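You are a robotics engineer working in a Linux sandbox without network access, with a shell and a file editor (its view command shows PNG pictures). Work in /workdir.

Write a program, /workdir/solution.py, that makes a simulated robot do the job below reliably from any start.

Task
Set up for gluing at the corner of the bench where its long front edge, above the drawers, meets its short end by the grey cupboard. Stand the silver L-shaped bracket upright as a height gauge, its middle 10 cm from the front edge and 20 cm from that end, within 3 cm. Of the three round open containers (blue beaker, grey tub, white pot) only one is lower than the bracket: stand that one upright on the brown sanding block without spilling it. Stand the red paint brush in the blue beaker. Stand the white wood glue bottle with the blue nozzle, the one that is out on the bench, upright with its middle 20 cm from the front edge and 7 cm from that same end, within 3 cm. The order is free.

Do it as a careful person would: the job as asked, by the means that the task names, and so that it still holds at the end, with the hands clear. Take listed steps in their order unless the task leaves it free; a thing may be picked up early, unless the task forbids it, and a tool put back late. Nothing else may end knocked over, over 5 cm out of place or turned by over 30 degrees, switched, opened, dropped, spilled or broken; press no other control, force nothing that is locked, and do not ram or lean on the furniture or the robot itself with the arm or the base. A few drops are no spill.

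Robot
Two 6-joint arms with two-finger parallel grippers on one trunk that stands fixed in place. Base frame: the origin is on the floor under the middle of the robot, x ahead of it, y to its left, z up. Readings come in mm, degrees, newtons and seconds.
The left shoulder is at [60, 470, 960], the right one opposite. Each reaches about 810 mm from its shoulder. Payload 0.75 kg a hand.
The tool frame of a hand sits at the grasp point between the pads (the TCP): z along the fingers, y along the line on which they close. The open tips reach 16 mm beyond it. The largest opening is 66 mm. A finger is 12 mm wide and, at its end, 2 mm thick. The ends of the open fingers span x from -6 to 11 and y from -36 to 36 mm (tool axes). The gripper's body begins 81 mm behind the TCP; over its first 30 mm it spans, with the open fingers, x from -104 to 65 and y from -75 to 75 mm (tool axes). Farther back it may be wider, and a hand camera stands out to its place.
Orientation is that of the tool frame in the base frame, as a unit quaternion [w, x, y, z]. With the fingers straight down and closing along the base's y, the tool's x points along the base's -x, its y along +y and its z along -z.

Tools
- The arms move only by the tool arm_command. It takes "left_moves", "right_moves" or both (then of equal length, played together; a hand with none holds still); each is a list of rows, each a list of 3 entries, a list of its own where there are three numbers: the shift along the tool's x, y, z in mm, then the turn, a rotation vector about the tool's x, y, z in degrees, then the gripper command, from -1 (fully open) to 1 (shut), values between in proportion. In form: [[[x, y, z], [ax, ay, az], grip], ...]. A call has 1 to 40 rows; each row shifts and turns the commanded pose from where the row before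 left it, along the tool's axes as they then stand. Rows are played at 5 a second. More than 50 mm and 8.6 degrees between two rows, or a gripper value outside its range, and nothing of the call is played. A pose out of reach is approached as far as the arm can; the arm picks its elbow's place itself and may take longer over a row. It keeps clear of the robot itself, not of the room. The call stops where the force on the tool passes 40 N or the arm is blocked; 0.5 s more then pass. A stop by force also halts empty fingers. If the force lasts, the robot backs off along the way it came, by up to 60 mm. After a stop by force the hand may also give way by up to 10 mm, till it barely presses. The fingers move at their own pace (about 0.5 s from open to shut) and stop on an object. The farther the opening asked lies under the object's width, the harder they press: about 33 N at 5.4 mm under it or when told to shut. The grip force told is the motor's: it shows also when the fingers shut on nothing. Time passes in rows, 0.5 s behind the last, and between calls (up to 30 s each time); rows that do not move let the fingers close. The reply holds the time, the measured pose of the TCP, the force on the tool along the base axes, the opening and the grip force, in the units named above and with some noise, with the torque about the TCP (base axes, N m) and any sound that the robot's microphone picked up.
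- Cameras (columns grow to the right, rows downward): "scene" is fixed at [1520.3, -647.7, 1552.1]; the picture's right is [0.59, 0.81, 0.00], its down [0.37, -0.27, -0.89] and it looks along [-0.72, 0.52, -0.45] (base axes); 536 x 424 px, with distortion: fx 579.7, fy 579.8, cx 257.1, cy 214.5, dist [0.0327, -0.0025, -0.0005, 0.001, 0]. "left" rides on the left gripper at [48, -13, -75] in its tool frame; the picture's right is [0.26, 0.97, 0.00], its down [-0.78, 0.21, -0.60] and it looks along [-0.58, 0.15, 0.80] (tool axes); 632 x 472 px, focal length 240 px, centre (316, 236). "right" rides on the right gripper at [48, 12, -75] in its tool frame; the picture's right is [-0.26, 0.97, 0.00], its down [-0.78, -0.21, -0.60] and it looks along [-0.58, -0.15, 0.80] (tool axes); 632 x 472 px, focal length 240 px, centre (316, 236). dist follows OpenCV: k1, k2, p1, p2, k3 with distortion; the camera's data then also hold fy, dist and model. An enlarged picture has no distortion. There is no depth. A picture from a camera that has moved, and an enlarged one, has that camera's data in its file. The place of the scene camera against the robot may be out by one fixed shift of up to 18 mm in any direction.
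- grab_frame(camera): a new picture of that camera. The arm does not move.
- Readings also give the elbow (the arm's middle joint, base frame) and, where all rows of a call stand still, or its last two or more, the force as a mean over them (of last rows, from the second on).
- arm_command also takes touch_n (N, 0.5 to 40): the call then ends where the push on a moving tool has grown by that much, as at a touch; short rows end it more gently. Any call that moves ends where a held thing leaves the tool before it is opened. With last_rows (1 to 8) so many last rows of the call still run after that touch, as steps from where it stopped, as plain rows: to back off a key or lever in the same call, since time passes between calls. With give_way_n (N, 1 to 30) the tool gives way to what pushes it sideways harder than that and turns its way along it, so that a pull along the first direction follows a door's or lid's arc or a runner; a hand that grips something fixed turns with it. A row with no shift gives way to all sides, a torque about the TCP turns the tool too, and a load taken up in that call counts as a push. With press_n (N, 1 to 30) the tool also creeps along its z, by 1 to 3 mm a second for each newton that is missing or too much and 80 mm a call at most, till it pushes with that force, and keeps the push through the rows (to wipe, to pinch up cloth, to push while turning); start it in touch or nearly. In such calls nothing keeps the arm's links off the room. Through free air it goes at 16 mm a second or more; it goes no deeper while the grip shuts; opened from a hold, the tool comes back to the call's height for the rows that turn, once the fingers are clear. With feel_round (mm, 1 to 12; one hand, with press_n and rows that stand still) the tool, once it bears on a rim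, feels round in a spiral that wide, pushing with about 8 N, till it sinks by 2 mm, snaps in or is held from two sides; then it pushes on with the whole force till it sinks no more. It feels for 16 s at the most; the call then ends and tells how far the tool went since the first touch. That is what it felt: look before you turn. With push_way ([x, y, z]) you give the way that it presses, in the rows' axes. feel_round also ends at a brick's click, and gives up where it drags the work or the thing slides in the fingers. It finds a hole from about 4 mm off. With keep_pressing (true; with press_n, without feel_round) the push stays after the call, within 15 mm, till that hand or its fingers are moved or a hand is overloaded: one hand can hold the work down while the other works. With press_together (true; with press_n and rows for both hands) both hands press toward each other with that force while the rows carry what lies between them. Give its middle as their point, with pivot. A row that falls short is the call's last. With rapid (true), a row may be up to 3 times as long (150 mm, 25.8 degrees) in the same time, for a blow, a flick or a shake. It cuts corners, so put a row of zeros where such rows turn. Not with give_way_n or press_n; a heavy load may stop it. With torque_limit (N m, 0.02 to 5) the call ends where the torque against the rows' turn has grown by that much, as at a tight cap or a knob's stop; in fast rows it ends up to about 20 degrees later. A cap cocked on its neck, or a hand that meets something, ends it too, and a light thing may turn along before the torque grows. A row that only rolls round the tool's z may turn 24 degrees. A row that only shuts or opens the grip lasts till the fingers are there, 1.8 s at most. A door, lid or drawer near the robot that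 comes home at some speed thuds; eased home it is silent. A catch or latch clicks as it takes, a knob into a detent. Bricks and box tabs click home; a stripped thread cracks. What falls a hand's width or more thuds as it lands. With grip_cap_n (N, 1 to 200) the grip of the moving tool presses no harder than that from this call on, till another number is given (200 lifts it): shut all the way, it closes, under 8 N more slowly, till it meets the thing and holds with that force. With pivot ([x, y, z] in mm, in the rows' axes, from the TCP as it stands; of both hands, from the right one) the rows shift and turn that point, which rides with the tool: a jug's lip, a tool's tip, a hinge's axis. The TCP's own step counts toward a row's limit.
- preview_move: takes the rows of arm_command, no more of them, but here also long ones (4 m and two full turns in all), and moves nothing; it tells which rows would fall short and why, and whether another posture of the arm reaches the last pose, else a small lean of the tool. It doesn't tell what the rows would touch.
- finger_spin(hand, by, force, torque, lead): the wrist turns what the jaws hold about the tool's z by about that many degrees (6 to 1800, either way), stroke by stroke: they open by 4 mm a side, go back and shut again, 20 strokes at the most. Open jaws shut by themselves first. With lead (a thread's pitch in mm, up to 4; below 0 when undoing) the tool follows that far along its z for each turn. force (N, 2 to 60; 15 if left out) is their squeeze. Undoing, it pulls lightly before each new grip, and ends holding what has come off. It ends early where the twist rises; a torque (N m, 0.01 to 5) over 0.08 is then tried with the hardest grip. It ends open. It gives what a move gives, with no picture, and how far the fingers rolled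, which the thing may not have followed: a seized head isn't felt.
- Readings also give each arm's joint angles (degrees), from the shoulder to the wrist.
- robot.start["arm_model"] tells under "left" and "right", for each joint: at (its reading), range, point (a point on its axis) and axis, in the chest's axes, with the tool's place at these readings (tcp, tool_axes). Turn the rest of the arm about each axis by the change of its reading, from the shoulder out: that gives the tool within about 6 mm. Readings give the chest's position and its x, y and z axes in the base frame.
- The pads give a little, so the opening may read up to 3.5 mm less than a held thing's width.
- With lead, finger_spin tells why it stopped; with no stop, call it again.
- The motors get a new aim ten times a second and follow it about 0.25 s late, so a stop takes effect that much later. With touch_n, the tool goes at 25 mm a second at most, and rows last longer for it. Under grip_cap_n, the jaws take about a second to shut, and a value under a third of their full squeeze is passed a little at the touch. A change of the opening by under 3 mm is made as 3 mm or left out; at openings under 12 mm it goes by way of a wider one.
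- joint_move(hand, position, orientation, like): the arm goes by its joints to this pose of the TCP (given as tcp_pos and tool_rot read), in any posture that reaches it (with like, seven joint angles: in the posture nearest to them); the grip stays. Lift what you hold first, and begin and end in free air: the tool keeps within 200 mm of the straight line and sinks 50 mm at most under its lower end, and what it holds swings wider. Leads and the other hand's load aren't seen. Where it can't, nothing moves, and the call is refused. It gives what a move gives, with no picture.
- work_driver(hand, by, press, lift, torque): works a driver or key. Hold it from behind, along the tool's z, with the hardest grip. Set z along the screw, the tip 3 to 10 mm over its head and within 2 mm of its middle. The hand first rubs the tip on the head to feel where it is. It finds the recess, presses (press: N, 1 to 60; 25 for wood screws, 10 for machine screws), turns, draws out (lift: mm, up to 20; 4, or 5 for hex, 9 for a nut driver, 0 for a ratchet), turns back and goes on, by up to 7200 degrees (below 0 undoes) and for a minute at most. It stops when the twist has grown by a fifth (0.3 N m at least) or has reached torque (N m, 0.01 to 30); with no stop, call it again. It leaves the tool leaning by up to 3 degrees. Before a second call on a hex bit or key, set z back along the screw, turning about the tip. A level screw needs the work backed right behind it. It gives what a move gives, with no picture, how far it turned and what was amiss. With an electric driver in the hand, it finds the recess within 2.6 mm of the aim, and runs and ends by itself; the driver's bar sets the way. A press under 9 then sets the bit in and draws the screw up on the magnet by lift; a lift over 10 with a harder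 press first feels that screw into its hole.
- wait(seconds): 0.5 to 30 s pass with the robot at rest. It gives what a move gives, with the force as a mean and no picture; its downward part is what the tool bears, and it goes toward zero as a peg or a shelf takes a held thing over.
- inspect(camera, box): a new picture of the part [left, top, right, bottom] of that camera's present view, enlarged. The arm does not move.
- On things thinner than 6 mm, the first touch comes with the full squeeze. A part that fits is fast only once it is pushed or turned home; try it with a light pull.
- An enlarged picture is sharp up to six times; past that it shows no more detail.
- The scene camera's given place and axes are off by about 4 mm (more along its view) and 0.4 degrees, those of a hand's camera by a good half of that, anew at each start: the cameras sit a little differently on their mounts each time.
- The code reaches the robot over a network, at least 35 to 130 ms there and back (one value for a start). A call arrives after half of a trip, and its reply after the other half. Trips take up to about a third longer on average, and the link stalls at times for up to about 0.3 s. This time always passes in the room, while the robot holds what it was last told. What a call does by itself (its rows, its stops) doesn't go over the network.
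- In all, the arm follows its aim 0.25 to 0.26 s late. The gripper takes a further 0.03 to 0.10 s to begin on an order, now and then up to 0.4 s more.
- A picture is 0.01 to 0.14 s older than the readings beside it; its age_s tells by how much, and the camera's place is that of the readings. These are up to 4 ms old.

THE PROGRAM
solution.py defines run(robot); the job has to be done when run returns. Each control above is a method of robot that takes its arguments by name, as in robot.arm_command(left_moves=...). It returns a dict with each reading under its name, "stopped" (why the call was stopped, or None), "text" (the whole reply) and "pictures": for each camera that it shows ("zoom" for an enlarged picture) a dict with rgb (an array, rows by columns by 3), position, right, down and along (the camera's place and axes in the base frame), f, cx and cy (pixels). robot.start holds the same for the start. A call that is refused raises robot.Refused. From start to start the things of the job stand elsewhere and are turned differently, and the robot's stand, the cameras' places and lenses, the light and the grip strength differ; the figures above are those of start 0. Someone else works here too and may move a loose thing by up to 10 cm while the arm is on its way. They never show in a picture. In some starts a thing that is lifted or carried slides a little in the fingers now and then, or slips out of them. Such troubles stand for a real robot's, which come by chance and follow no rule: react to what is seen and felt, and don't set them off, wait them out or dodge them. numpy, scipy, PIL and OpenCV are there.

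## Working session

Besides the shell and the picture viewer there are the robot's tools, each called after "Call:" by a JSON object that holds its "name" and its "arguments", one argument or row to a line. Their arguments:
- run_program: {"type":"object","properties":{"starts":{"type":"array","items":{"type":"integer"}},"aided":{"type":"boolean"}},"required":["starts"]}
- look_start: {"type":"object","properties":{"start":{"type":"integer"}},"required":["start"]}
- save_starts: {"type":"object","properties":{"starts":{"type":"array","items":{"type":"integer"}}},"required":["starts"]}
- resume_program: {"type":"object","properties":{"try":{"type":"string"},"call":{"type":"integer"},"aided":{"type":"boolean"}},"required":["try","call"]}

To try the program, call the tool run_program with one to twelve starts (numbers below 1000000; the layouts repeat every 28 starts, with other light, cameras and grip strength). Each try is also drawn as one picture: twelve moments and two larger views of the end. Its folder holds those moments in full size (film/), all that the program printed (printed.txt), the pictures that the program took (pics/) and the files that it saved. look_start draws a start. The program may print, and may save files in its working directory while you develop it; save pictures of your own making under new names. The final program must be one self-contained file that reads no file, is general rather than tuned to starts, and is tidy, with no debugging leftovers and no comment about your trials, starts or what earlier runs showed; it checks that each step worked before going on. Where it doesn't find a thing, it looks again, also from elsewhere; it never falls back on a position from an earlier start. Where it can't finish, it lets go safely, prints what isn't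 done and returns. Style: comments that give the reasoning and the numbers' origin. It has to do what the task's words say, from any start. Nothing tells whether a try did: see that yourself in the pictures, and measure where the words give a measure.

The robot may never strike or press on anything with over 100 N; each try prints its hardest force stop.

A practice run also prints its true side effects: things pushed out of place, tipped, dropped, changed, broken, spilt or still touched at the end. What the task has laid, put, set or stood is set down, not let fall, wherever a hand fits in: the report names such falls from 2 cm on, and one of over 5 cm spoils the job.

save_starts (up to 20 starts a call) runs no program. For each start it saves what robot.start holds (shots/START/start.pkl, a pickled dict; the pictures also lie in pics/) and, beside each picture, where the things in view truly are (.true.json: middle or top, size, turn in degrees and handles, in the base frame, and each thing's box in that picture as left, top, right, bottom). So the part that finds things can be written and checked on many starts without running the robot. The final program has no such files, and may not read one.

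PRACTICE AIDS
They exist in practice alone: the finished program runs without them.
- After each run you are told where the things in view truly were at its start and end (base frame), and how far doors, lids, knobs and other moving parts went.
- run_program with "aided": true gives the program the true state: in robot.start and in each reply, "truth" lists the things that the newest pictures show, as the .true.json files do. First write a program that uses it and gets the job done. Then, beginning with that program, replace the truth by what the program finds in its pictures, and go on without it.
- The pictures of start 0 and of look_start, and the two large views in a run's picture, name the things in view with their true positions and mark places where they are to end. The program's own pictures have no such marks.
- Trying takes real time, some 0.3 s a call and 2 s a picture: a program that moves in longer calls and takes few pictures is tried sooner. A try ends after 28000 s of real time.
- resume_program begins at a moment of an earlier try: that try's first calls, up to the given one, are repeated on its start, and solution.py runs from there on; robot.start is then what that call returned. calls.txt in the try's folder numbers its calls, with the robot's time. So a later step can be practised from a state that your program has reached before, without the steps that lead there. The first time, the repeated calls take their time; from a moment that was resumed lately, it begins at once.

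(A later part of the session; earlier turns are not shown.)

View /workdir/dev/m_scene.png

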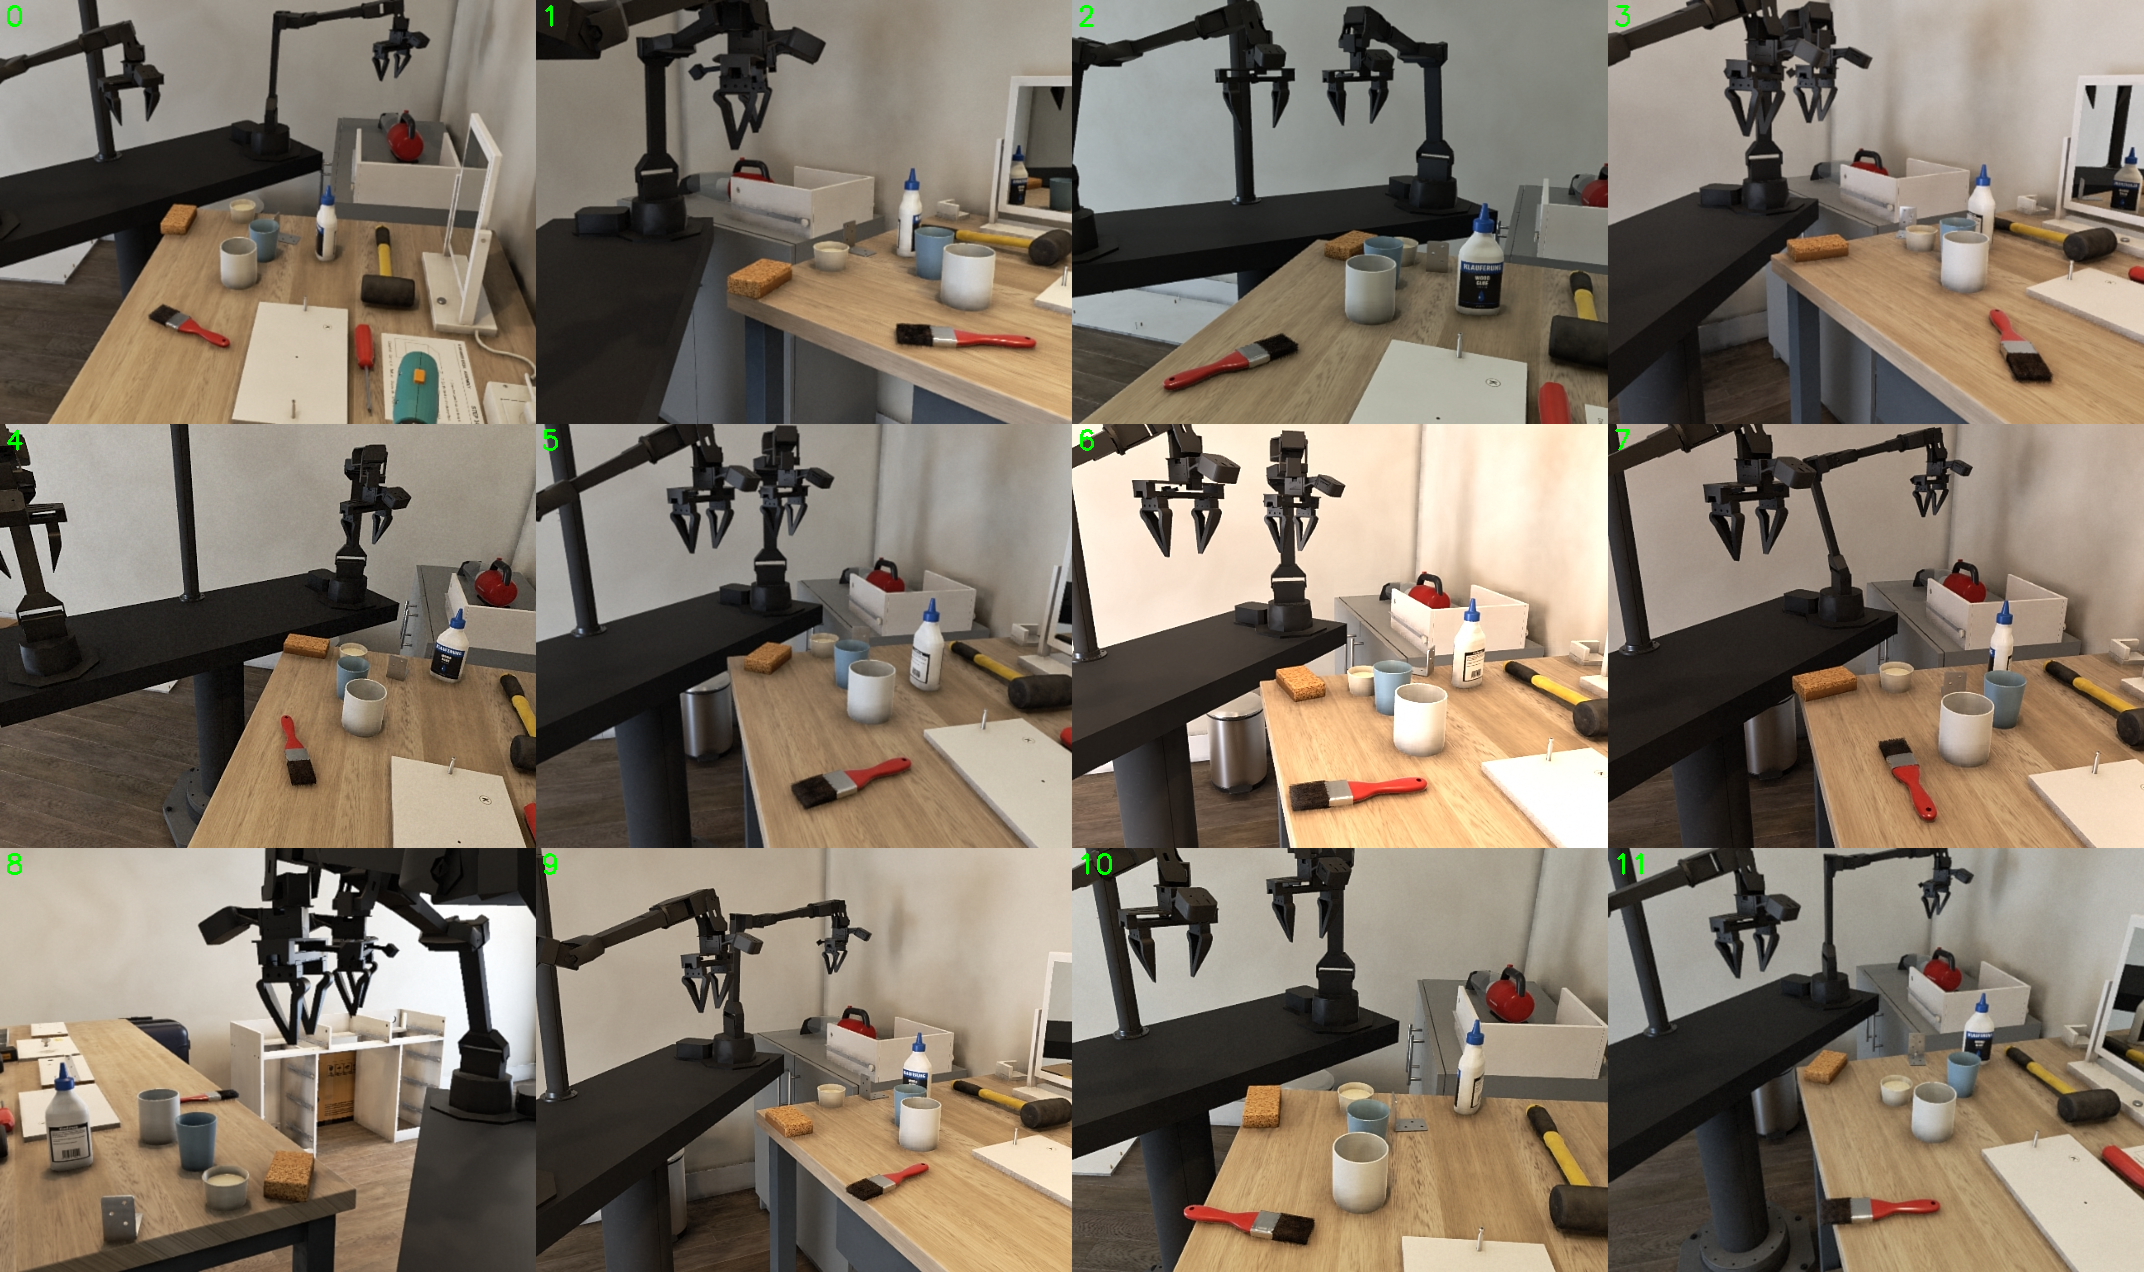

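View /workdir/dev/m_right.png

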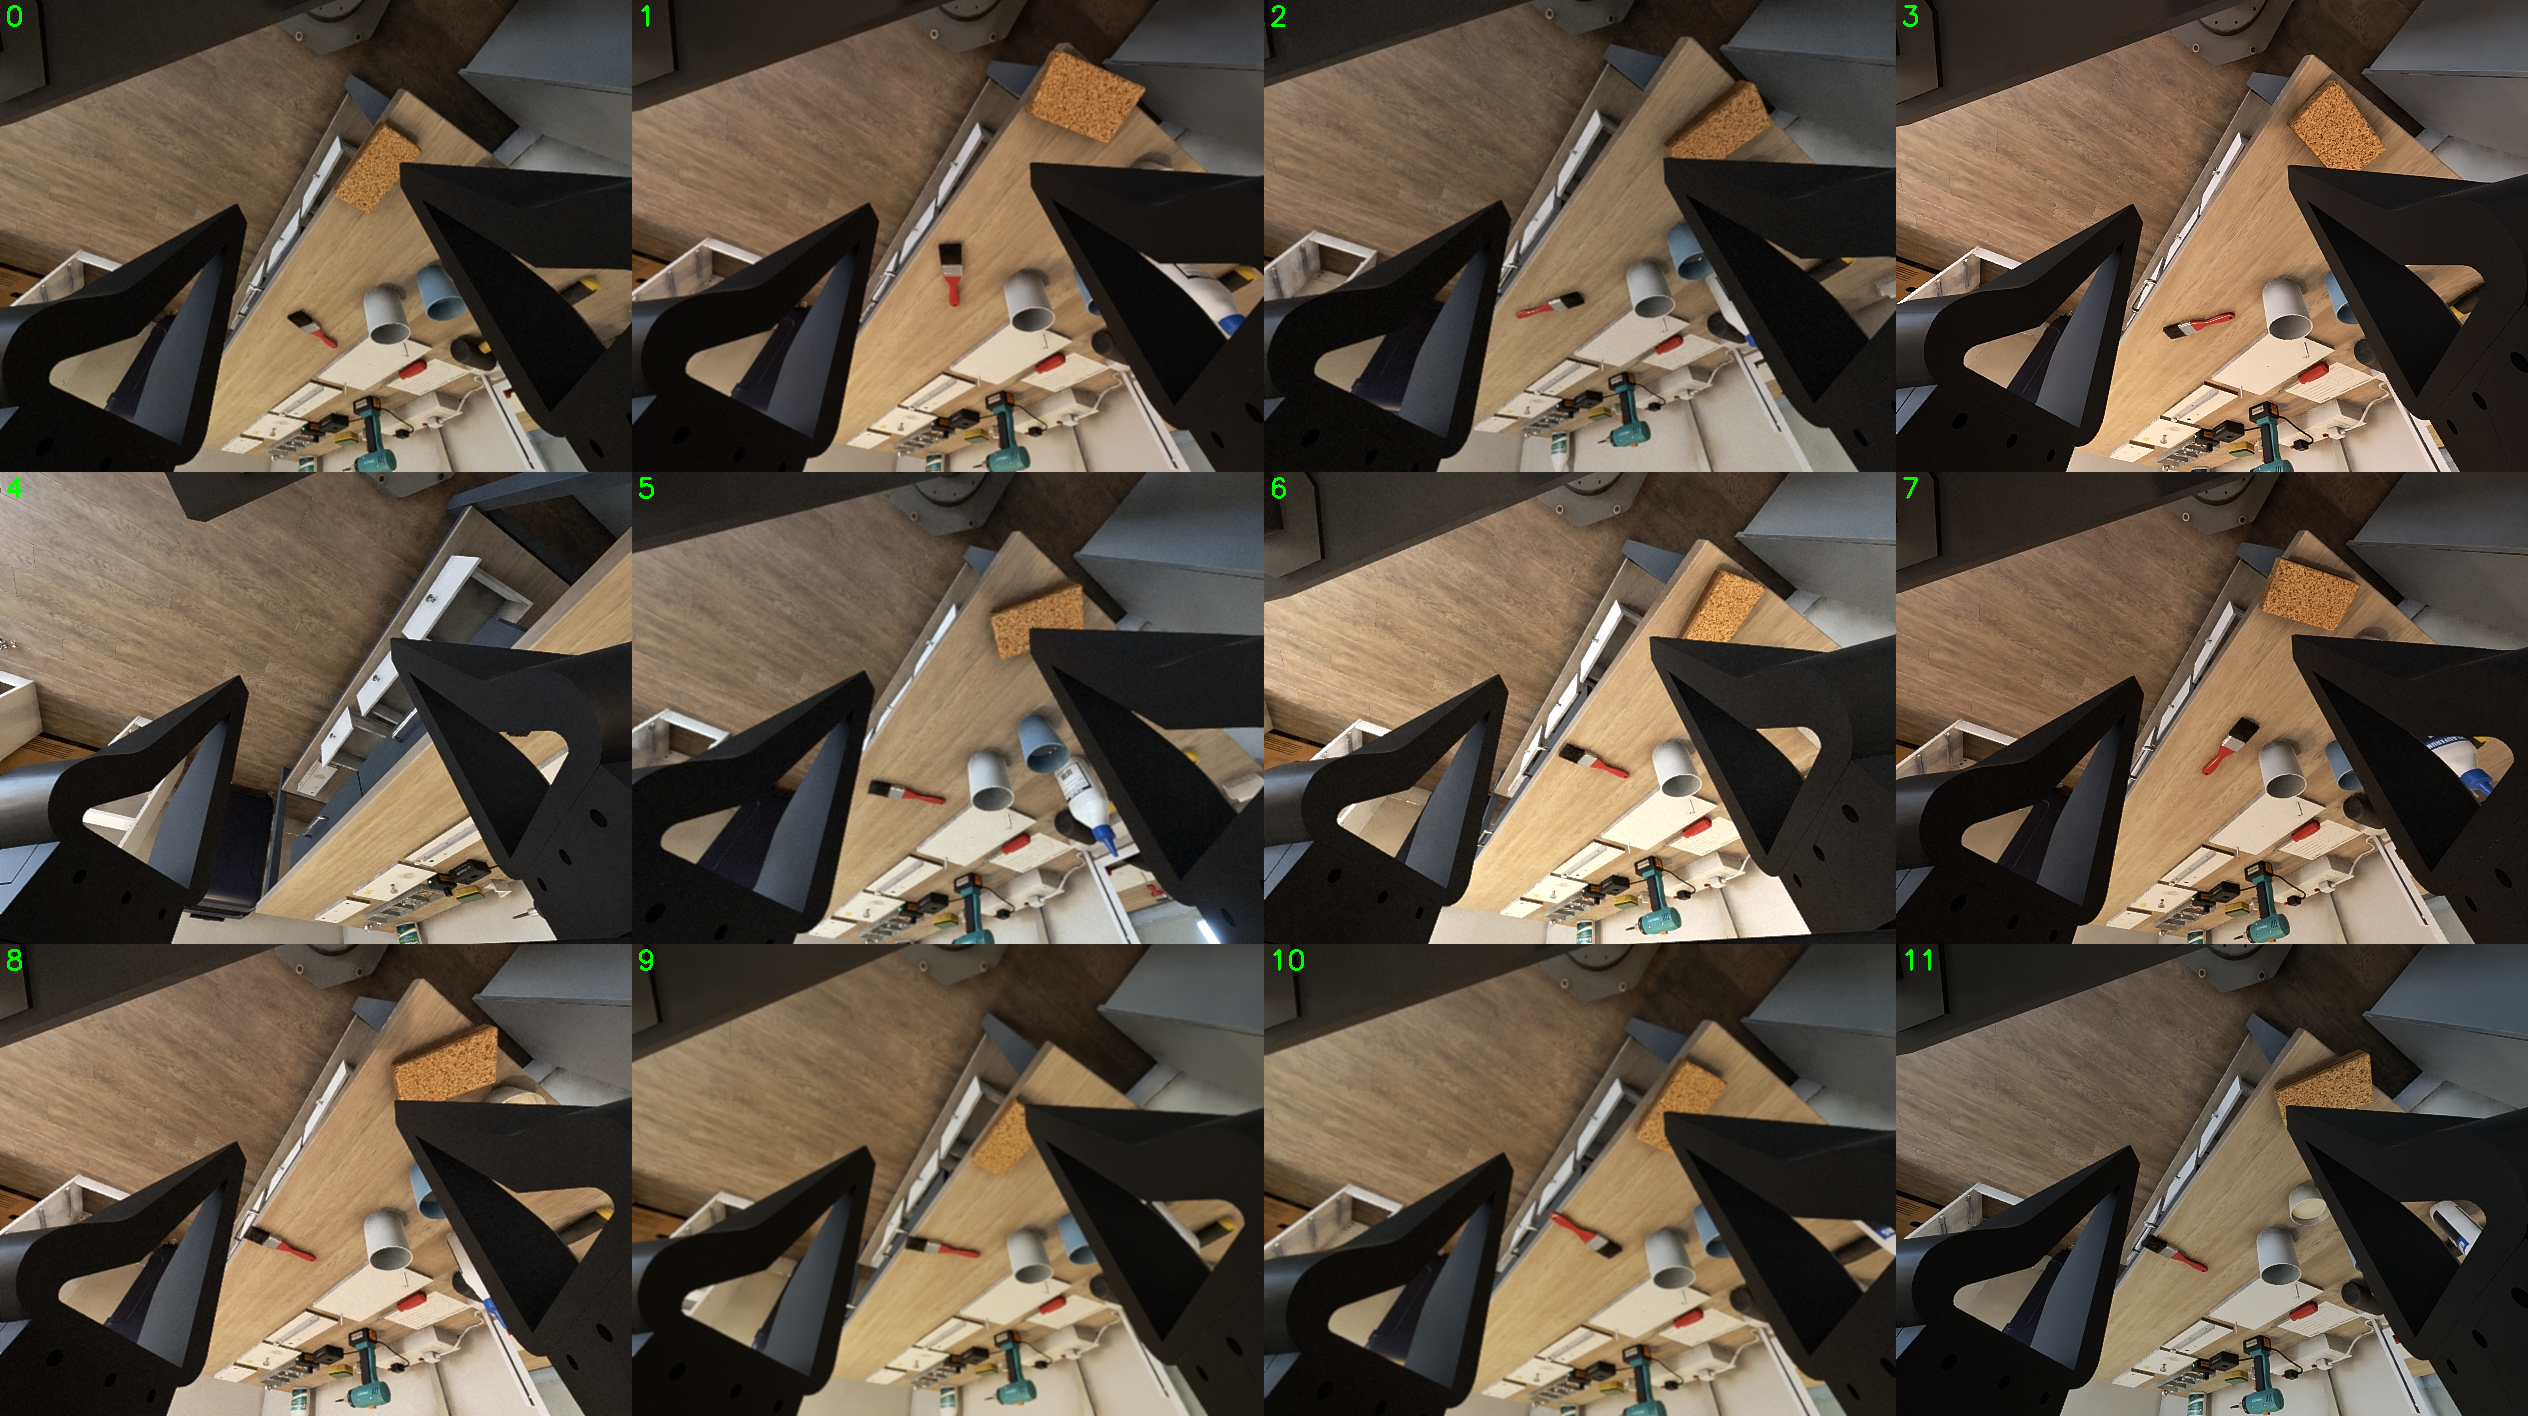

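```bash
cd /workdir; cat > dev/tab2.py <<'E'
import json,numpy as np
s2=np.sqrt(.5)
L=np.array([60,470.]);R=np.array([60,-470.])
for s in range(28):
    t={x['name']:x for x in json.load(open(f'shots/{s}/pics/000_scene.true.json'))['things']}
    c=np.array(t['workbench top']['top'][:2])+400*np.array([-s2,-s2])-900*np.array([s2,-s2])
    U=np.array([s2,s2]);V=np.array([s2,-s2])
    o=f'{s:2d} c{c.round().astype(int)} '
    for n,k in (('angle bracket','br'),('glue pot','pot'),('sanding block','blk'),('water beaker','bk'),('glue bottle','bot'),('paint brush','bru'),('glue tub','tub')):
        if n not in t: continue
        p=np.array(t[n]['centre'][:2]); 
        o+=f"{k}({(p-c)@U:.0f},{(p-c)@V:.0f})L{np.linalg.norm(p-L):.0f}" if k not in('bru','tub') else f"{k}({(p-c)@U:.0f},{(p-c)@V:.0f})"
        if k in('bk','bru','blk'): o+=f"R{np.linalg.norm(p-R):.0f}"
        o+=' '
    print(o)
print(t['glue tub'])
E
python3 dev/tab2.py
cat > solution.py <<'E'
import numpy as np, time
def run(robot):
    print([a for a in dir(robot) if not a.startswith('_')])
    tr={t['name']:t for t in robot.start['truth']} if isinstance(robot.start['truth'],list) else robot.start['truth']
    print(tr)
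    for box in ([185,290,265,370],[90,330,160,400],[35,205,105,330],[125,230,235,330]):
        t=time.time()
        r=robot.inspect(camera='scene',box=box)
        print(time.time()-t, r.keys(), r['text'], {k:{a:(b.shape if a=='rgb' else b) for a,b in p.items()} for k,p in r['pictures'].items()})
    t=time.time()
    r=robot.arm_command(left_moves=[[[0,0,0],[0,0,0],-1]])
    print(time.time()-t, r['text'], r['pictures'].keys())
    for i in range(3):
        r=robot.arm_command(left_moves=[[[0,0,0],[0,0,0],-1]]);print(r['clock'],r['left_tcp_pos'],r['left_tool_rot'])
    r=robot.arm_command(left_moves=[[[-20,0,0],[0,0,0],-1]]*3);print(r['clock'],r['left_tcp_pos'],r['left_tool_rot'])
    r=robot.arm_command(left_moves=[[[20,0,0],[0,0,0],-1]]*3);print(r['clock'],r['left_tcp_pos'],r['left_tool_rot'])
    r=robot.preview_move(left_moves=[[[-600,0,0],[0,0,0],-1]]);print(r)
    r=robot.grab_frame(camera='left');print(r.keys(),r['text'])
    r=robot.inspect(camera='left',box=[0,0,632,472]);print({k:{a:(b.shape if a=='rgb' else b) for a,b in p.items()} for k,p in r['pictures'].items()})
    r=robot.inspect(camera='left',box=[200,100,500,400]);print({k:{a:(b.shape if a=='rgb' else b) for a,b in p.items()} for k,p in r['pictures'].items()})
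E
```

```text
 0 c[285   2] br(299,126)L629 pot(174,39)L530 blk(22,95)L604R521 bk(256,214)L709R749 bot(393,186)L711 bru(157,497)R725 
 1 c[249  37] br(320,47)L508 pot(206,61)L502 blk(49,33)L489R574 bk(295,221)L672R787 bot(379,124)L601 bru(86,378)R598 tub(218,319) 
 2 c[249  37] br(278,75)L525 pot(206,76)L517 blk(99,56)L501R614 bk(206,204)L645R698 bot(371,246)L714 bru(98,526)R662 tub(218,319) 
 3 c[249  37] br(312,37)L497 pot(283,126)L576 blk(80,50)L499R598 bk(285,230)L679R777 bot(392,185)L662 bru(128,506)R680 tub(218,319) 
 4 c[249 108] br(289,97)L515 pot(180,80)L474 blk(60,48)L442R643 bk(186,221)L614R730 bot(393,84)L545 bru(104,426)R664 
 5 c[249  37] br(297,51)L506 pot(218,30)L472 blk(85,62)L510R599 bk(225,196)L639R718 bot(365,230)L697 bru(132,495)R680 tub(218,319) 
 6 c[285  73] br(334,26)L512 pot(194,100)L545 blk(74,65)L507R637 bk(218,191)L638R762 bot(403,114)L621 bru(94,424)R667 
 7 c[249  37] br(280,129)L579 pot(185,74)L514 blk(47,56)L512R564 bk(321,241)L697R813 bot(382,114)L592 bru(117,361)R624 tub(218,319) 
 8 c[249  37] br(337,41)L508 pot(194,47)L488 blk(85,56)L504R601 bk(192,179)L619R685 bot(380,265)L735 bru(78,500)R632 tub(218,319) 
 9 c[320  37] br(302,34)L554 pot(177,39)L532 blk(25,129)L626R568 bk(263,224)L728R806 bot(354,127)L659 bru(75,435)R669 
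10 c[284  73] br(298,121)L587 pot(201,73)L518 blk(32,99)L546R587 bk(226,210)L657R768 bot(408,48)L564 bru(72,391)R636 tub(218,321) 
11 c[284   2] br(291,39)L541 pot(187,196)L686 blk(66,44)L544R573 bk(331,201)L709R823 bot(425,83)L626 bru(68,488)R641 
12 c[249  37] br(290,48)L502 pot(187,109)L549 blk(80,61)L510R595 bk(239,206)L650R731 bot(377,172)L645 bru(104,451)R637 tub(218,319) 
13 c[284   2] br(349,40)L558 pot(249,68)L562 blk(51,71)L574R552 bk(231,222)L714R724 bot(353,184)L698 bru(103,363)R624 
14 c[249 108] br(322,37)L471 pot(203,28)L425 blk(78,71)L463R652 bk(218,163)L561R768 bot(358,175)L612 bru(26,345)R572 tub(218,320) 
15 c[284  73] br(281,39)L504 pot(206,112)L557 blk(61,46)L489R629 bk(280,211)L669R822 bot(413,133)L642 bru(103,446)R682 tub(218,321) 
16 c[249 108] br(341,50)L491 pot(151,32)L422 blk(42,66)L462R620 bk(191,175)L569R740 bot(412,211)L666 bru(131,520)R716 
17 c[249  37] br(310,42)L501 pot(170,54)L494 blk(42,80)L536R553 bk(324,196)L654R816 bot(425,198)L686 bru(71,458)R609 tub(218,319) 
18 c[284   2] br(300,41)L545 pot(167,76)L565 blk(54,38)L541R563 bk(238,198)L690R730 bot(387,112)L638 bru(133,486)R698 
19 c[284   2] br(314,35)L543 pot(203,36)L526 blk(66,67)L567R568 bk(196,177)L667R688 bot(379,143)L665 bru(92,500)R669 tub(218,321) 
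20 c[249  37] br(340,51)L518 pot(189,134)L574 blk(85,43)L491R604 bk(305,240)L692R797 bot(414,143)L631 bru(63,350)R569 tub(218,319) 
21 c[249 108] br(272,54)L468 pot(184,76)L470 blk(83,43)L435R667 bk(273,175)L585R821 bot(424,85)L563 bru(145,477)R716 
22 c[249  37] br(316,38)L499 pot(179,95)L535 blk(50,51)L506R569 bk(276,196)L644R768 bot(373,177)L649 bru(139,458)R673 tub(218,319) 
23 c[249 108] br(274,118)L530 pot(175,59)L451 blk(43,48)L445R627 bk(271,220)L627R815 bot(393,167)L619 bru(47,468)R620 tub(218,320) 
24 c[249  37] br(321,26)L489 pot(178,63)L503 blk(66,54)L506R583 bk(197,195)L635R689 bot(384,197)L671 bru(49,418)R574 tub(218,319) 
25 c[284   2] br(300,45)L550 pot(206,29)L519 blk(95,52)L547R600 bk(203,165)L655R695 bot(380,139)L662 bru(136,468)R693 
26 c[249  37] br(290,39)L493 pot(179,51)L491 blk(69,53)L504R586 bk(229,176)L618R722 bot(392,213)L689 bru(42,357)R550 tub(218,319) 
27 c[249  37] br(288,60)L513 pot(179,39)L479 blk(52,98)L552R558 bk(185,199)L639R677 bot(399,92)L578 bru(131,427)R654 tub(218,319) 
{'name': 'glue tub', 'centre': [629.0, -35.0, 893.0], 'size': [76.0, 75.0, 85.0], 'yaw': -135.0, 'tilt': 0, 'foot_top_z': [850.0, 935.0], 'box': [174, 283, 228, 360]}
```

Call:
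{"name": "run_program", "arguments": {
  "starts": [8],
  "aided": true
}}

```text
start 8: the program ran to its end; ended at 7 s after 14 calls; force stops 0; side effects: none; picture: runs/003_start8/film.png
truly, at the start (base frame, mm): angle bracket middle [516.0, 246.0, 880.0], turned -66.0 degrees; workbench top top [1168.0, -317.0, 850.0], turned -135.0 degrees; glue pot middle [419.0, 140.0, 870.0], turned 137.0 degrees; sanding block middle [348.0, 57.0, 865.0], turned 99.0 degrees; paint brush middle [657.0, -262.0, 857.0], turned -137.0 degrees; water beaker middle [511.0, 46.0, 890.0], turned 164.0 degrees; glue bottle middle [705.0, 118.0, 937.0], turned 42.0 degrees; glue tub middle [629.0, -35.0, 893.0], turned -135.0 degrees; drawer box right wheel middle [416.0, 506.0, 842.0], turned to 0.0 degrees (shut 0.0, open 360.0)
truly, at the end (base frame, mm): angle bracket middle [516.0, 246.0, 880.0], turned -66.0 degrees; workbench top top [1168.0, -317.0, 850.0], turned -135.0 degrees; glue pot middle [419.0, 140.0, 870.0], turned 137.0 degrees; sanding block middle [348.0, 57.0, 865.0], turned 99.0 degrees; paint brush middle [657.0, -262.0, 857.0], turned -137.0 degrees; water beaker middle [511.0, 46.0, 890.0], turned 164.0 degrees; glue bottle middle [705.0, 118.0, 937.0], turned 42.0 degrees; glue tub middle [629.0, -35.0, 893.0], turned -135.0 degrees; drawer box right wheel middle [416.0, 506.0, 842.0], turned to 0.0 degrees (shut 0.0, open 360.0)
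truly, parts that move: drawer box right wheel turns from 0 (shut) to 360 (open) degrees: 0 at the start, 0 to 0 on the way, 0 at the end
, 1117.1] [-0.003, 0.0, 1.0, 0.003]
4.0 [305.0, 180.5, 1117.1] [-0.003, 0.0, 1.0, 0.003]
5.2 [360.7, 180.9, 1116.2] [-0.001, 0.0, 1.0, 0.001]
6.4 [306.5, 178.2, 1109.3] [-0.01, 0.0, 1.0, 0.011]
{'stopped': None, 'text': 'left hand would fall short: row 1 (row 1: joint 5 at its end (1 is at the shoulder); short by 452.0 mm and 0.0 degrees; no clear posture reaches the last pose from here)', 'left hand would fall short': 'row 1 (row 1: joint 5 at its end (1 is at the shoulder); short by 452.0 mm and 0.0 degrees; no clear posture reaches the last pose from here)', 'truth': [{'name': 'angle bracket', 'centre': [516.0, 246.0, 880.0], 'size': [60.0, 40.0, 60.0], 'yaw': -66.0, 'tilt': 0, 'foot_top_z': [850.0, 910.0]}, {'name': 'workbench top', 'top': [1168.0, -317.0, 850.0], 'size': [770.0, 1770.0], 'yaw': -135.0}, {'name': 'glue pot', 'centre': [419.0, 140.0, 870.0], 'size': [66.0, 64.0, 40.0], 'yaw': 137.0, 'tilt': 0, 'foot_top_z': [850.0, 890.0]}, {'name': 'sanding block', 'centre': [348.0, 57.0, 865.0], 'size': [110.0, 62.0, 30.0], 'yaw': 99.0, 'tilt': 0, 'foot_top_z': [850.0, 880.0]}, {'name': 'paint brush', 'centre': [657.0, -262.0, 857.0], 'size': [176.0, 41.0, 13.0], 'yaw': -137.0, 'tilt': 0, 'foot_top_z': [850.0, 863.0], 'handles': [[695.0, -228.0, 856.0]]}, {'name': 'water beaker', 'centre': [511.0, 46.0, 890.0], 'size': [68.0, 66.0, 80.0], 'yaw': 164.0, 'tilt': 0, 'foot_top_z': [850.0, 930.0]}, {'name': 'glue bottle', 'centre': [705.0, 118.0, 937.0], 'size': [66.0, 42.0, 175.0], 'yaw': 42.0, 'tilt': 0, 'foot_top_z': [850.0, 1025.0]}, {'name': 'glue tub', 'centre': [629.0, -35.0, 893.0], 'size': [76.0, 75.0, 85.0], 'yaw': -135.0, 'tilt':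 0, 'foot_top_z': [850.0, 935.0]}, {'name': 'drawer box right wheel', 'centre': [416.0, 506.0, 842.0], 'moves': 'turns', 'axis': [-0.71, -0.71, 0.0], 'pivot': [420.0, 511.0, 842.0], 'now': 0.0, 'shut_open': [0.0, 360.0]}], 'pictures': {}}
dict_keys(['stopped', 'text', 'taken', 'truth', 'pictures']) taken
{'zoom': {'position': array([ 259.5,  164.5, 1185. ]), 'right': array([-0.255 ,  0.9666,  0.0259]), 'down': array([0.7873, 0.192 , 0.5859]), 'along': array([ 0.5613,  0.1697, -0.81  ]), 'f': 240.0, 'cx': 316.0, 'cy': 236.0, 'age_s': 0.027, 'rgb': (472, 632, 3)}}
{'zoom': {'position': array([ 259.5,  164.5, 1184.9]), 'right': array([-0.255 ,  0.9666,  0.0259]), 'down': array([0.7873, 0.192 , 0.5859]), 'along': array([ 0.5613,  0.1697, -0.8099]), 'f': 377.6, 'cx': 262.5, 'cy': 214.0, 'age_s': 0.021, 'rgb': (472, 632, 3)}}
```

```bash
cd /workdir/runs/003_start8; ls . pics film; cut -c1-900 printed.txt | grep -v "^{'angle" | head -60; cat calls.txt | cut -c1-200; python3 -c "
import cv2,glob,numpy as np
fs=sorted(glob.glob('pics/*zoom*.png'))[:4]
ims=[cv2.imread(f) for f in fs]; print([i.shape for i in ims])
cv2.imwrite('/workdir/dev/a.png',np.vstack([np.hstack(ims[:2]),np.hstack(ims[2:])]))
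"
```

```text
.:
calls.txt
film
film.png
pics
printed.txt
solution.py

film:
00_0s.png
01_0s.png
02_0s.png
03_5s.png
04_5s.png
05_5s.png
06_5s.png
07_5s.png
08_5s.png
09_7s.png
10_7s.png
11_7s.png

pics:
000_left.json
000_left.png
000_right.json
000_right.png
000_scene.json
000_scene.png
001_zoom.json
001_zoom.png
002_zoom.json
002_zoom.png
003_zoom.json
003_zoom.png
004_zoom.json
004_zoom.png
013_left.json
013_left.png
014_zoom.json
014_zoom.png
015_zoom.json
015_zoom.png
['Refused', 'start']
0.4968593120574951 dict_keys(['stopped', 'text', '5.29 times; it has an f, cx and cy of its own', 'truth', 'pictures']) 5.29 times; it has an f, cx and cy of its own {'zoom': {'position': array([ 135.5,  750.6, 1223.8]), 'right': array([-0.9365, -0.3507,  0.    ]), 'down': array([-0.0827,  0.2209, -0.9718]), 'along': array([ 0.3408, -0.9101, -0.2358]), 'f': 2707.4, 'cx': 437.4, 'cy': -398.6, 'age_s': 0.041, 'rgb': (421, 536, 3)}}
0.38633060455322266 dict_keys(['stopped', 'text', '6.06 times; it has an f, cx and cy of its own', 'truth', 'pictures']) 6.06 times; it has an f, cx and cy of its own {'zoom': {'position': array([ 135.5,  750.6, 1223.8]), 'right': array([-0.9365, -0.3507,  0.    ]), 'down': array([-0.0827,  0.2209, -0.9718]), 'along': array([ 0.3408, -0.9101, -0.2358]), 'f': 3101.5, 'cx': 1064.8, 'cy': -696.8, 'age_s': 0.058, 'rgb': (421, 536, 3)}}
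0.4091219902038574 dict_keys(['stopped', 'text', '3.38 times; it has an f, cx and cy of its own', 'truth', 'pictures']) 3.38 times; it has an f, cx and cy of its own {'zoom': {'position': array([ 135.5,  750.6, 1223.8]), 'right': array([-0.9365, -0.3507,  0.    ]), 'down': array([-0.0827,  0.2209, -0.9718]), 'along': array([ 0.3408, -0.9101, -0.2358]), 'f': 1732.1, 'cx': 898.1, 'cy': 31.9, 'age_s': 0.074, 'rgb': (421, 536, 3)}}
0.4438314437866211 dict_keys(['stopped', 'text', '4.22 times; it has an f, cx and cy of its own', 'truth', 'pictures']) 4.22 times; it has an f, cx and cy of its own {'zoom': {'position': array([ 135.5,  750.6, 1223.8]), 'right': array([-0.9365, -0.3507,  0.    ]), 'down': array([-0.0827,  0.2209, -0.9718]), 'along': array([ 0.3408, -0.9101, -0.2358]), 'f': 2160.5, 'cx': 592.7, 'cy': -65.3, 'age_s': 0.091, 'rgb': (421, 536, 3)}}
0.4012026786804199 clock: 1.4
left_tcp_pos: [305.0, 180.5, 1117.0]
left_tool_rot: [-0.003, 0.0, 1.0, 0.003]
left_force: [-1.8, 2.1, -0.9]
left_mean force: [-1.64, 1.97, -2.14]
left_ft_torque: [-0.11, 0.04, 0.0]
left_grip_width: 66.0
left_finger_force: 0.1
left_joint angles: [49.8, 5.6, 0.0, 72.1, 0.1, 102.9, 49.7]
left_elbow: [116.9, 403.0, 1253.0]
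right_tcp_pos: [280.7, -73.3, 1114.9]
right_tool_rot: [-0.004, -0.001, 1.0, -0.005]
right_force: [5.4, 9.8, 7.8]
right_mean force: [5.34, 10.16, 7.97]
right_ft_torque: [-0.23, 0.03, -0.05]
right_grip_width: 66.0
right_finger_force: 0.2
right_joint angles: [60.9, 23.6, 0.0, 46.1, 0.0, 111.0, 60.8]
right_elbow: [144.9, -317.0, 1211.0]
left joints allow a turn about the tool's z of: [220.0, -120.0]
chest position: [-0.1, 0.0, 960.0]
chest axes: [[1.0, 0.0, 0.0], [0.0, 1.0, 0.0], [0.0, 0.0, 1.0]] dict_keys([])
2.3 [305.0, 180.5, 1117.0] [-0.003, 0.0, 1.0, 0.003]
3.1 [305.0, 180.5, 1117.1] [-0.003, 0.0, 1.0, 0.003]
4.0 [305.0, 180.5, 1117.1] [-0.003, 0.0, 1.0, 0.003]
5.2 [360.7, 180.9, 1116.2] [-0.001, 0.0, 1.0, 0.001]
6.4 [306.5, 178.2, 1109.3] [-0.01, 0.0, 1.0, 0.011]
{'stopped': None, 'text': 'left hand would fall short: row 1 (row 1: joint 5 at its end (1 is at the shoulder); short by 452.0 mm and 0.0 degrees; no clear posture reaches the last pose from here)', 'left hand would fall short': 'row 1 (row 1: joint 5 at its end (1 is at the shoulder); short by 452.0 mm and 0.0 degrees; no clear posture reaches the last pose from here)', 'truth': [{'name': 'angle bracket', 'centre': [516.0, 246.0, 880.0], 'size': [60.0, 40.0, 60.0], 'yaw': -66.0, 'tilt': 0, 'foot_top_z': [850.0, 910.0]}, {'name': 'workbench top', 'top': [1168.0, -317.0, 850.0], 'size': [770.0, 1770.0], 'yaw': -135.0}, {'name': 'glue pot', 'centre': [419.0, 140.0, 870.0], 'size': [66.0, 64.0, 40.0], 'yaw': 137.0, 'tilt': 0, 'foot_top_z': [850.0, 890.0]}, {'name': 'sanding block', 'centre': [348.0, 57.0, 865.0], 'size': [110.0, 62.0, 30.0], 'yaw': 99.0, 'tilt': 0, 'foot_top_z': [850.0, 880
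dict_keys(['stopped', 'text', 'taken', 'truth', 'pictures']) taken
{'zoom': {'position': array([ 259.5,  164.5, 1185. ]), 'right': array([-0.255 ,  0.9666,  0.0259]), 'down': array([0.7873, 0.192 , 0.5859]), 'along': array([ 0.5613,  0.1697, -0.81  ]), 'f': 240.0, 'cx': 316.0, 'cy': 236.0, 'age_s': 0.027, 'rgb': (472, 632, 3)}}
{'zoom': {'position': array([ 259.5,  164.5, 1184.9]), 'right': array([-0.255 ,  0.9666,  0.0259]), 'down': array([0.7873, 0.192 , 0.5859]), 'along': array([ 0.5613,  0.1697, -0.8099]), 'f': 377.6, 'cx': 262.5, 'cy': 214.0, 'age_s': 0.021, 'rgb': (472, 632, 3)}}
1 0.1 s inspect
2 0.2 s inspect
3 0.4 s inspect
4 0.6 s inspect
5 1.4 s arm_command
6 2.3 s arm_command
7 3.1 s arm_command
8 4.0 s arm_command
9 5.2 s arm_command
10 6.4 s arm_command
11 6.6 s preview_move
12 6.7 s grab_frame
13 6.9 s inspect
14 7.0 s inspect
[(421, 536, 3), (421, 536, 3), (421, 536, 3), (421, 536, 3)]
```

View /workdir/dev/a.png

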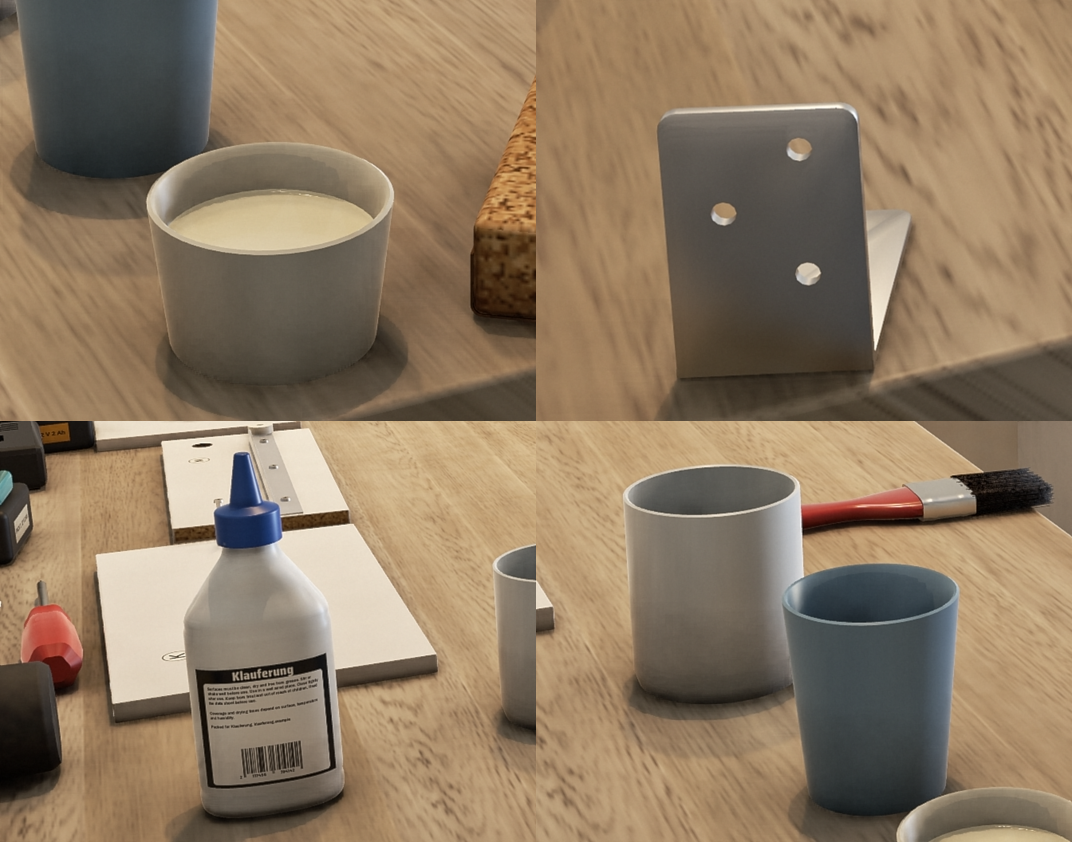

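```bash
cd /workdir
cat > dev/base0.py <<'E'
import numpy as np, time, pickle
from scipy.spatial.transform import Rotation as Rot
def rz(a): return Rot.from_euler('z',a,degrees=True).as_matrix()
def ry(a): return Rot.from_euler('y',a,degrees=True).as_matrix()
def rx(a): return Rot.from_euler('x',a,degrees=True).as_matrix()
SH={'left':np.array([60,470,960.]),'right':np.array([60,-470,960.])}
def tool(az,tilt,roll=0): return rz(az)@ry(180-tilt)@rz(roll)
def azim(h,p): return np.degrees(np.arctan2(p[1]-SH[h][1],p[0]-SH[h][0]))
class Bot:
    def __init__(s,robot):
        s.robot=robot; s.r=robot.start; s.grip={'left':-1,'right':-1}; s.log=[]
    def pose(s,h):
        q=s.r[h+'_tool_rot']; return np.array(s.r[h+'_tcp_pos']),Rot.from_quat([q[1],q[2],q[3],q[0]]).as_matrix()
    def go(s,h,p,R=None,step=40,**kw):
        p0,R0=s.pose(h); R=R0 if R is None else R
        rv=Rot.from_matrix(R0.T@R).as_rotvec(degrees=True); d=np.array(p)-p0
        n=max(1,int(np.ceil(max(np.linalg.norm(d)/step,np.linalg.norm(rv)/8))))
        rows=[]
        for i in range(n):
            Ri=R0@Rot.from_rotvec(rv*i/n,degrees=True).as_matrix()
            rows.append([(Ri.T@d/n).tolist(),(rv/n).tolist(),s.grip[h]])
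        for i in range(0,n,40):
            s.r=s.robot.arm_command(**{h+'_moves':rows[i:i+40]},**kw)
        p1,R1=s.pose(h)
        print(h,'go',np.round(p),'err',(p1-p).round(1),Rot.from_matrix(R1@R.T).as_rotvec(degrees=True).round(1),s.r['stopped'],s.r[h+'_force'],s.r[h+'_joint angles'])
    def snap(s,cam,box=None,tag=''):
        r=s.robot.grab_frame(camera=cam) if box is None else s.robot.inspect(camera=cam,box=box)
        p=dict(list(r['pictures'].values())[0]); p.update(cam=cam,tag=tag,truth=r.get('truth'),read={k:v for k,v in s.r.items() if k not in('pictures','truth','text')})
        s.log.append(p); return p
    def save(s): pickle.dump(s.log,open('log.pkl','wb'))
E
cat dev/base0.py > solution.py; cat >> solution.py <<'E'
def run(robot):
    b=Bot(robot)
    t={x['name']:x for x in robot.start['truth']}
    s2=np.sqrt(.5);U=np.array([s2,s2,0]);V=np.array([s2,-s2,0])
    c=np.array(t['workbench top']['top'])-400*U-900*V
    P=lambda u,v,h: c+u*U+v*V+[0,0,h]
    sc=robot.start['pictures']['scene']
    def px(p):
        d=p-sc['position']; z=d@sc['along']; return np.array([sc['cx']+sc['f']*(d@sc['right'])/z,sc['cy']+sc['f']*(d@sc['down'])/z]),z
    b.go('right',[300,-400,1160],tool(10,0))
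    b.go('left',[300,400,1160],tool(-10,0))
    b.snap('scene')
    for u in (80,240,400):
        for v in (80,260,440):
            q,z=px(P(u,v,0)); w=130*sc['f']/z
            box=[max(0,q[0]-w),max(0,q[1]-w*.7),min(536,q[0]+w),min(424,q[1]+w*.7)]
            if box[2]-box[0]>20 and box[3]-box[1]>20: b.snap('scene',[int(x) for x in box])
    for h,poses in (('left',[(150,60,260,0,0),(150,60,180,0,0),(150,60,130,0,60),(150,60,130,0,-60),(250,60,130,10,0),(150,150,150,30,0),(150,150,200,45,0),(150,150,200,45,90),(150,150,200,45,170),(200,200,220,45,170),(150,60,260,0,0),(60,60,120,0,0)]),
                    ('right',[(60,350,260,0,0),(60,400,150,10,0),(60,400,80,10,0),(60,400,80,10,80),(60,400,80,10,-80),(100,450,80,30,0),(100,450,80,40,0),(100,200,150,20,0),(60,350,260,0,0)])):
        for u,v,z,tl,ro in poses:
            p=P(u,v,z); R=tool(azim(h,p),tl,ro)
            b.go(h,p,R); b.go(h,p,R); b.go(h,p,R)
            b.snap(h,tag='full'); b.snap(h,[190,20,440,207],tag='zoom')
            q,zz=px(p); w=70*sc['f']/zz
            box=[max(0,q[0]-w),max(0,q[1]-w),min(536,q[0]+w),min(424,q[1]+w)]
            if box[2]-box[0]>20 and box[3]-box[1]>20: b.snap('scene',[int(x) for x in box],tag='tcp'+h)
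        b.go(h,[300,400 if h=='left' else -400,1160],tool(0,0))
    b.save()
E
```

```text
(no output)
```

Call:
{"name": "run_program", "arguments": {
  "starts": [4],
  "aided": true
}}

```text
start 4: the program ran to its end; ended at 99 s after 140 calls; force stops 0; side effects: none; picture: runs/004_start4/film.png
truly, at the start (base frame, mm): angle bracket middle [522.0, 243.0, 880.0], turned 121.0 degrees; workbench top top [1168.0, -246.0, 850.0], turned -135.0 degrees; glue pot middle [433.0, 178.0, 870.0], turned 87.0 degrees; sanding block middle [325.0, 116.0, 865.0], turned 43.0 degrees; paint brush middle [624.0, -120.0, 857.0], turned -22.0 degrees; water beaker middle [537.0, 83.0, 890.0], turned 36.0 degrees; glue bottle middle [586.0, 326.0, 937.0], turned 17.0 degrees; drawer box right wheel middle [416.0, 577.0, 842.0], turned to 0.0 degrees (shut 0.0, open 360.0)
truly, at the end (base frame, mm): angle bracket middle [522.0, 243.0, 880.0], turned 121.0 degrees; workbench top top [1168.0, -246.0, 850.0], turned -135.0 degrees; glue pot middle [433.0, 178.0, 870.0], turned 87.0 degrees; sanding block middle [325.0, 116.0, 865.0], turned 43.0 degrees; paint brush middle [624.0, -120.0, 857.0], turned -22.0 degrees; water beaker middle [537.0, 83.0, 890.0], turned 36.0 degrees; glue bottle middle [586.0, 326.0, 937.0], turned 17.0 degrees
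truly, parts that move: drawer box right wheel turns from 0 (shut) to 360 (open) degrees: 0 at the start, 0 to 0 on the way, 0 at the end; left bench drawer slides from 0 (shut) to 380 (open) mm: 0 at the start, 0 to 0 on the way, 0 at the end
1.1 -2.2 16.2] [ 0.4 -0.9  0.1] None [-14.6, -10.2, -2.5] [33.1, 57.6, 0.0, 18.5, -0.1, 93.0, 79.7]
right go [ 574. -133.  930.] err [ 1.7 -0.5  2.2] [-0.1 -0.2 -0.1] None [-18.4, -12.6, -2.6] [33.2, 58.8, 0.0, 18.9, -0.1, 92.1, 80.0]
right go [ 574. -133.  930.] err [ -1.1  -0.  -23.6] [-1.1  1.5 -0.1] None [26.0, 17.1, 0.3] [33.3, 59.3, 0.0, 22.6, 0.0, 89.9, 80.1]
right go [ 574. -133.  930.] err [-1.4  2.5 14.3] [ 1.  -1.  -0.4] None [10.3, 7.3, 2.9] [33.5, 55.9, 0.0, 22.3, 0.2, 90.5, -79.4]
right go [ 574. -133.  930.] err [-1.1  0.2 10.4] [ 0.5 -0.4  0.3] None [-21.4, -14.1, -4.5] [33.3, 56.8, 0.0, 21.3, 0.2, 91.3, -80.3]
right go [ 574. -133.  930.] err [ 0.1  0.6 -4.1] [0.  0.  0.3] None [10.4, 6.4, 5.4] [33.3, 57.5, 0.0, 22.5, 0.1, 90.0, -80.3]
right go [ 638. -140.  930.] err [ -0.1  -3.3 -22.1] [-1.2  1.8 -0.1] None [32.6, 16.3, 0.4] [29.5, 51.1, 0.0, 42.2, -0.1, 58.8, -0.3]
right go [ 638. -140.  930.] err [ 0.4 -1.9 -2.9] [-0.3  0.1 -0.2] None [4.4, 2.0, -6.3] [29.6, 49.2, 0.0, 42.8, -0.1, 58.3, 0.0]
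right go [ 638. -140.  930.] err [-0.3 -1.3 -1.6] [-0.1  0.4 -0.1] None [3.4, 1.1, -6.2] [29.6, 49.1, 0.0, 42.7, 0.1, 58.6, 0.0]
right go [ 638. -140.  930.] err [1.4 2.1 6.8] [ 0.3 -0.3 -0.2] None [25.2, 13.7, -0.1] [29.9, 41.5, 0.0, 59.3, -0.3, 38.8, 0.5]
right go [ 638. -140.  930.] err [-1.4  1.8  0. ] [ 0.1 -0.3  0.3] None [24.2, 14.9, -0.4] [29.9, 41.3, 0.0, 60.9, 0.1, 37.5, -0.3]
right go [ 638. -140.  930.] err [-1.6  1.  -0.4] [ 0.  -0.1  0.1] None [3.6, 1.9, -5.8] [29.9, 41.3, 0.0, 61.0, -0.1, 37.7, 0.1]
right go [ 461.   37. 1000.] err [ 27.6 -27.9  11.1] [ 2.9 -4.  -3.5] None [-7.5, -8.9, -1.9] [48.6, 53.9, 0.0, 15.8, -1.2, 85.6, 0.0]
right go [ 461.   37. 1000.] err [ 23.4 -25.   10.7] [ 2.7 -3.7 -3. ] None [-0.6, -1.3, 2.3] [49.0, 55.5, 0.0, 12.7, -1.2, 87.4, -0.1]
right go [ 461.   37. 1000.] err [ 21.5 -23.8  10.2] [ 2.6 -3.7 -2.8] None [0.3, -0.2, 3.2] [49.2, 55.4, 0.0, 12.9, -1.2, 87.5, -0.1]
right go [ 539.  -98. 1110.] err [ -57.5  109.5 -101.2] [ 15.5 -18.   11. ] None [-0.7, 0.1, 1.4] [49.2, 55.4, 0.0, 13.1, -1.2, 87.8, -0.1]
right go [ 539.  -98. 1110.] err [ -57.8  109.1 -101.5] [ 15.4 -17.9  11. ] None [-1.3, -1.3, 1.5] [49.2, 55.2, 0.0, 13.5, -1.2, 87.8, -0.1]
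right go [ 539.  -98. 1110.] err [ -59.1  107.1 -103.8] [ 14.8 -17.3  10.9] None [-2.9, -3.0, -1.1] [49.2, 55.1, 0.0, 13.9, -1.2, 88.3, -0.1]
right go [ 300 -400 1160] err [ 2.5 -1.3 -5.8] [0.9 0.5 0.3] None [7.4, 2.9, 2.8] [15.1, -17.6, 0.0, 90.1, 1.0, 107.6, 15.0]
```

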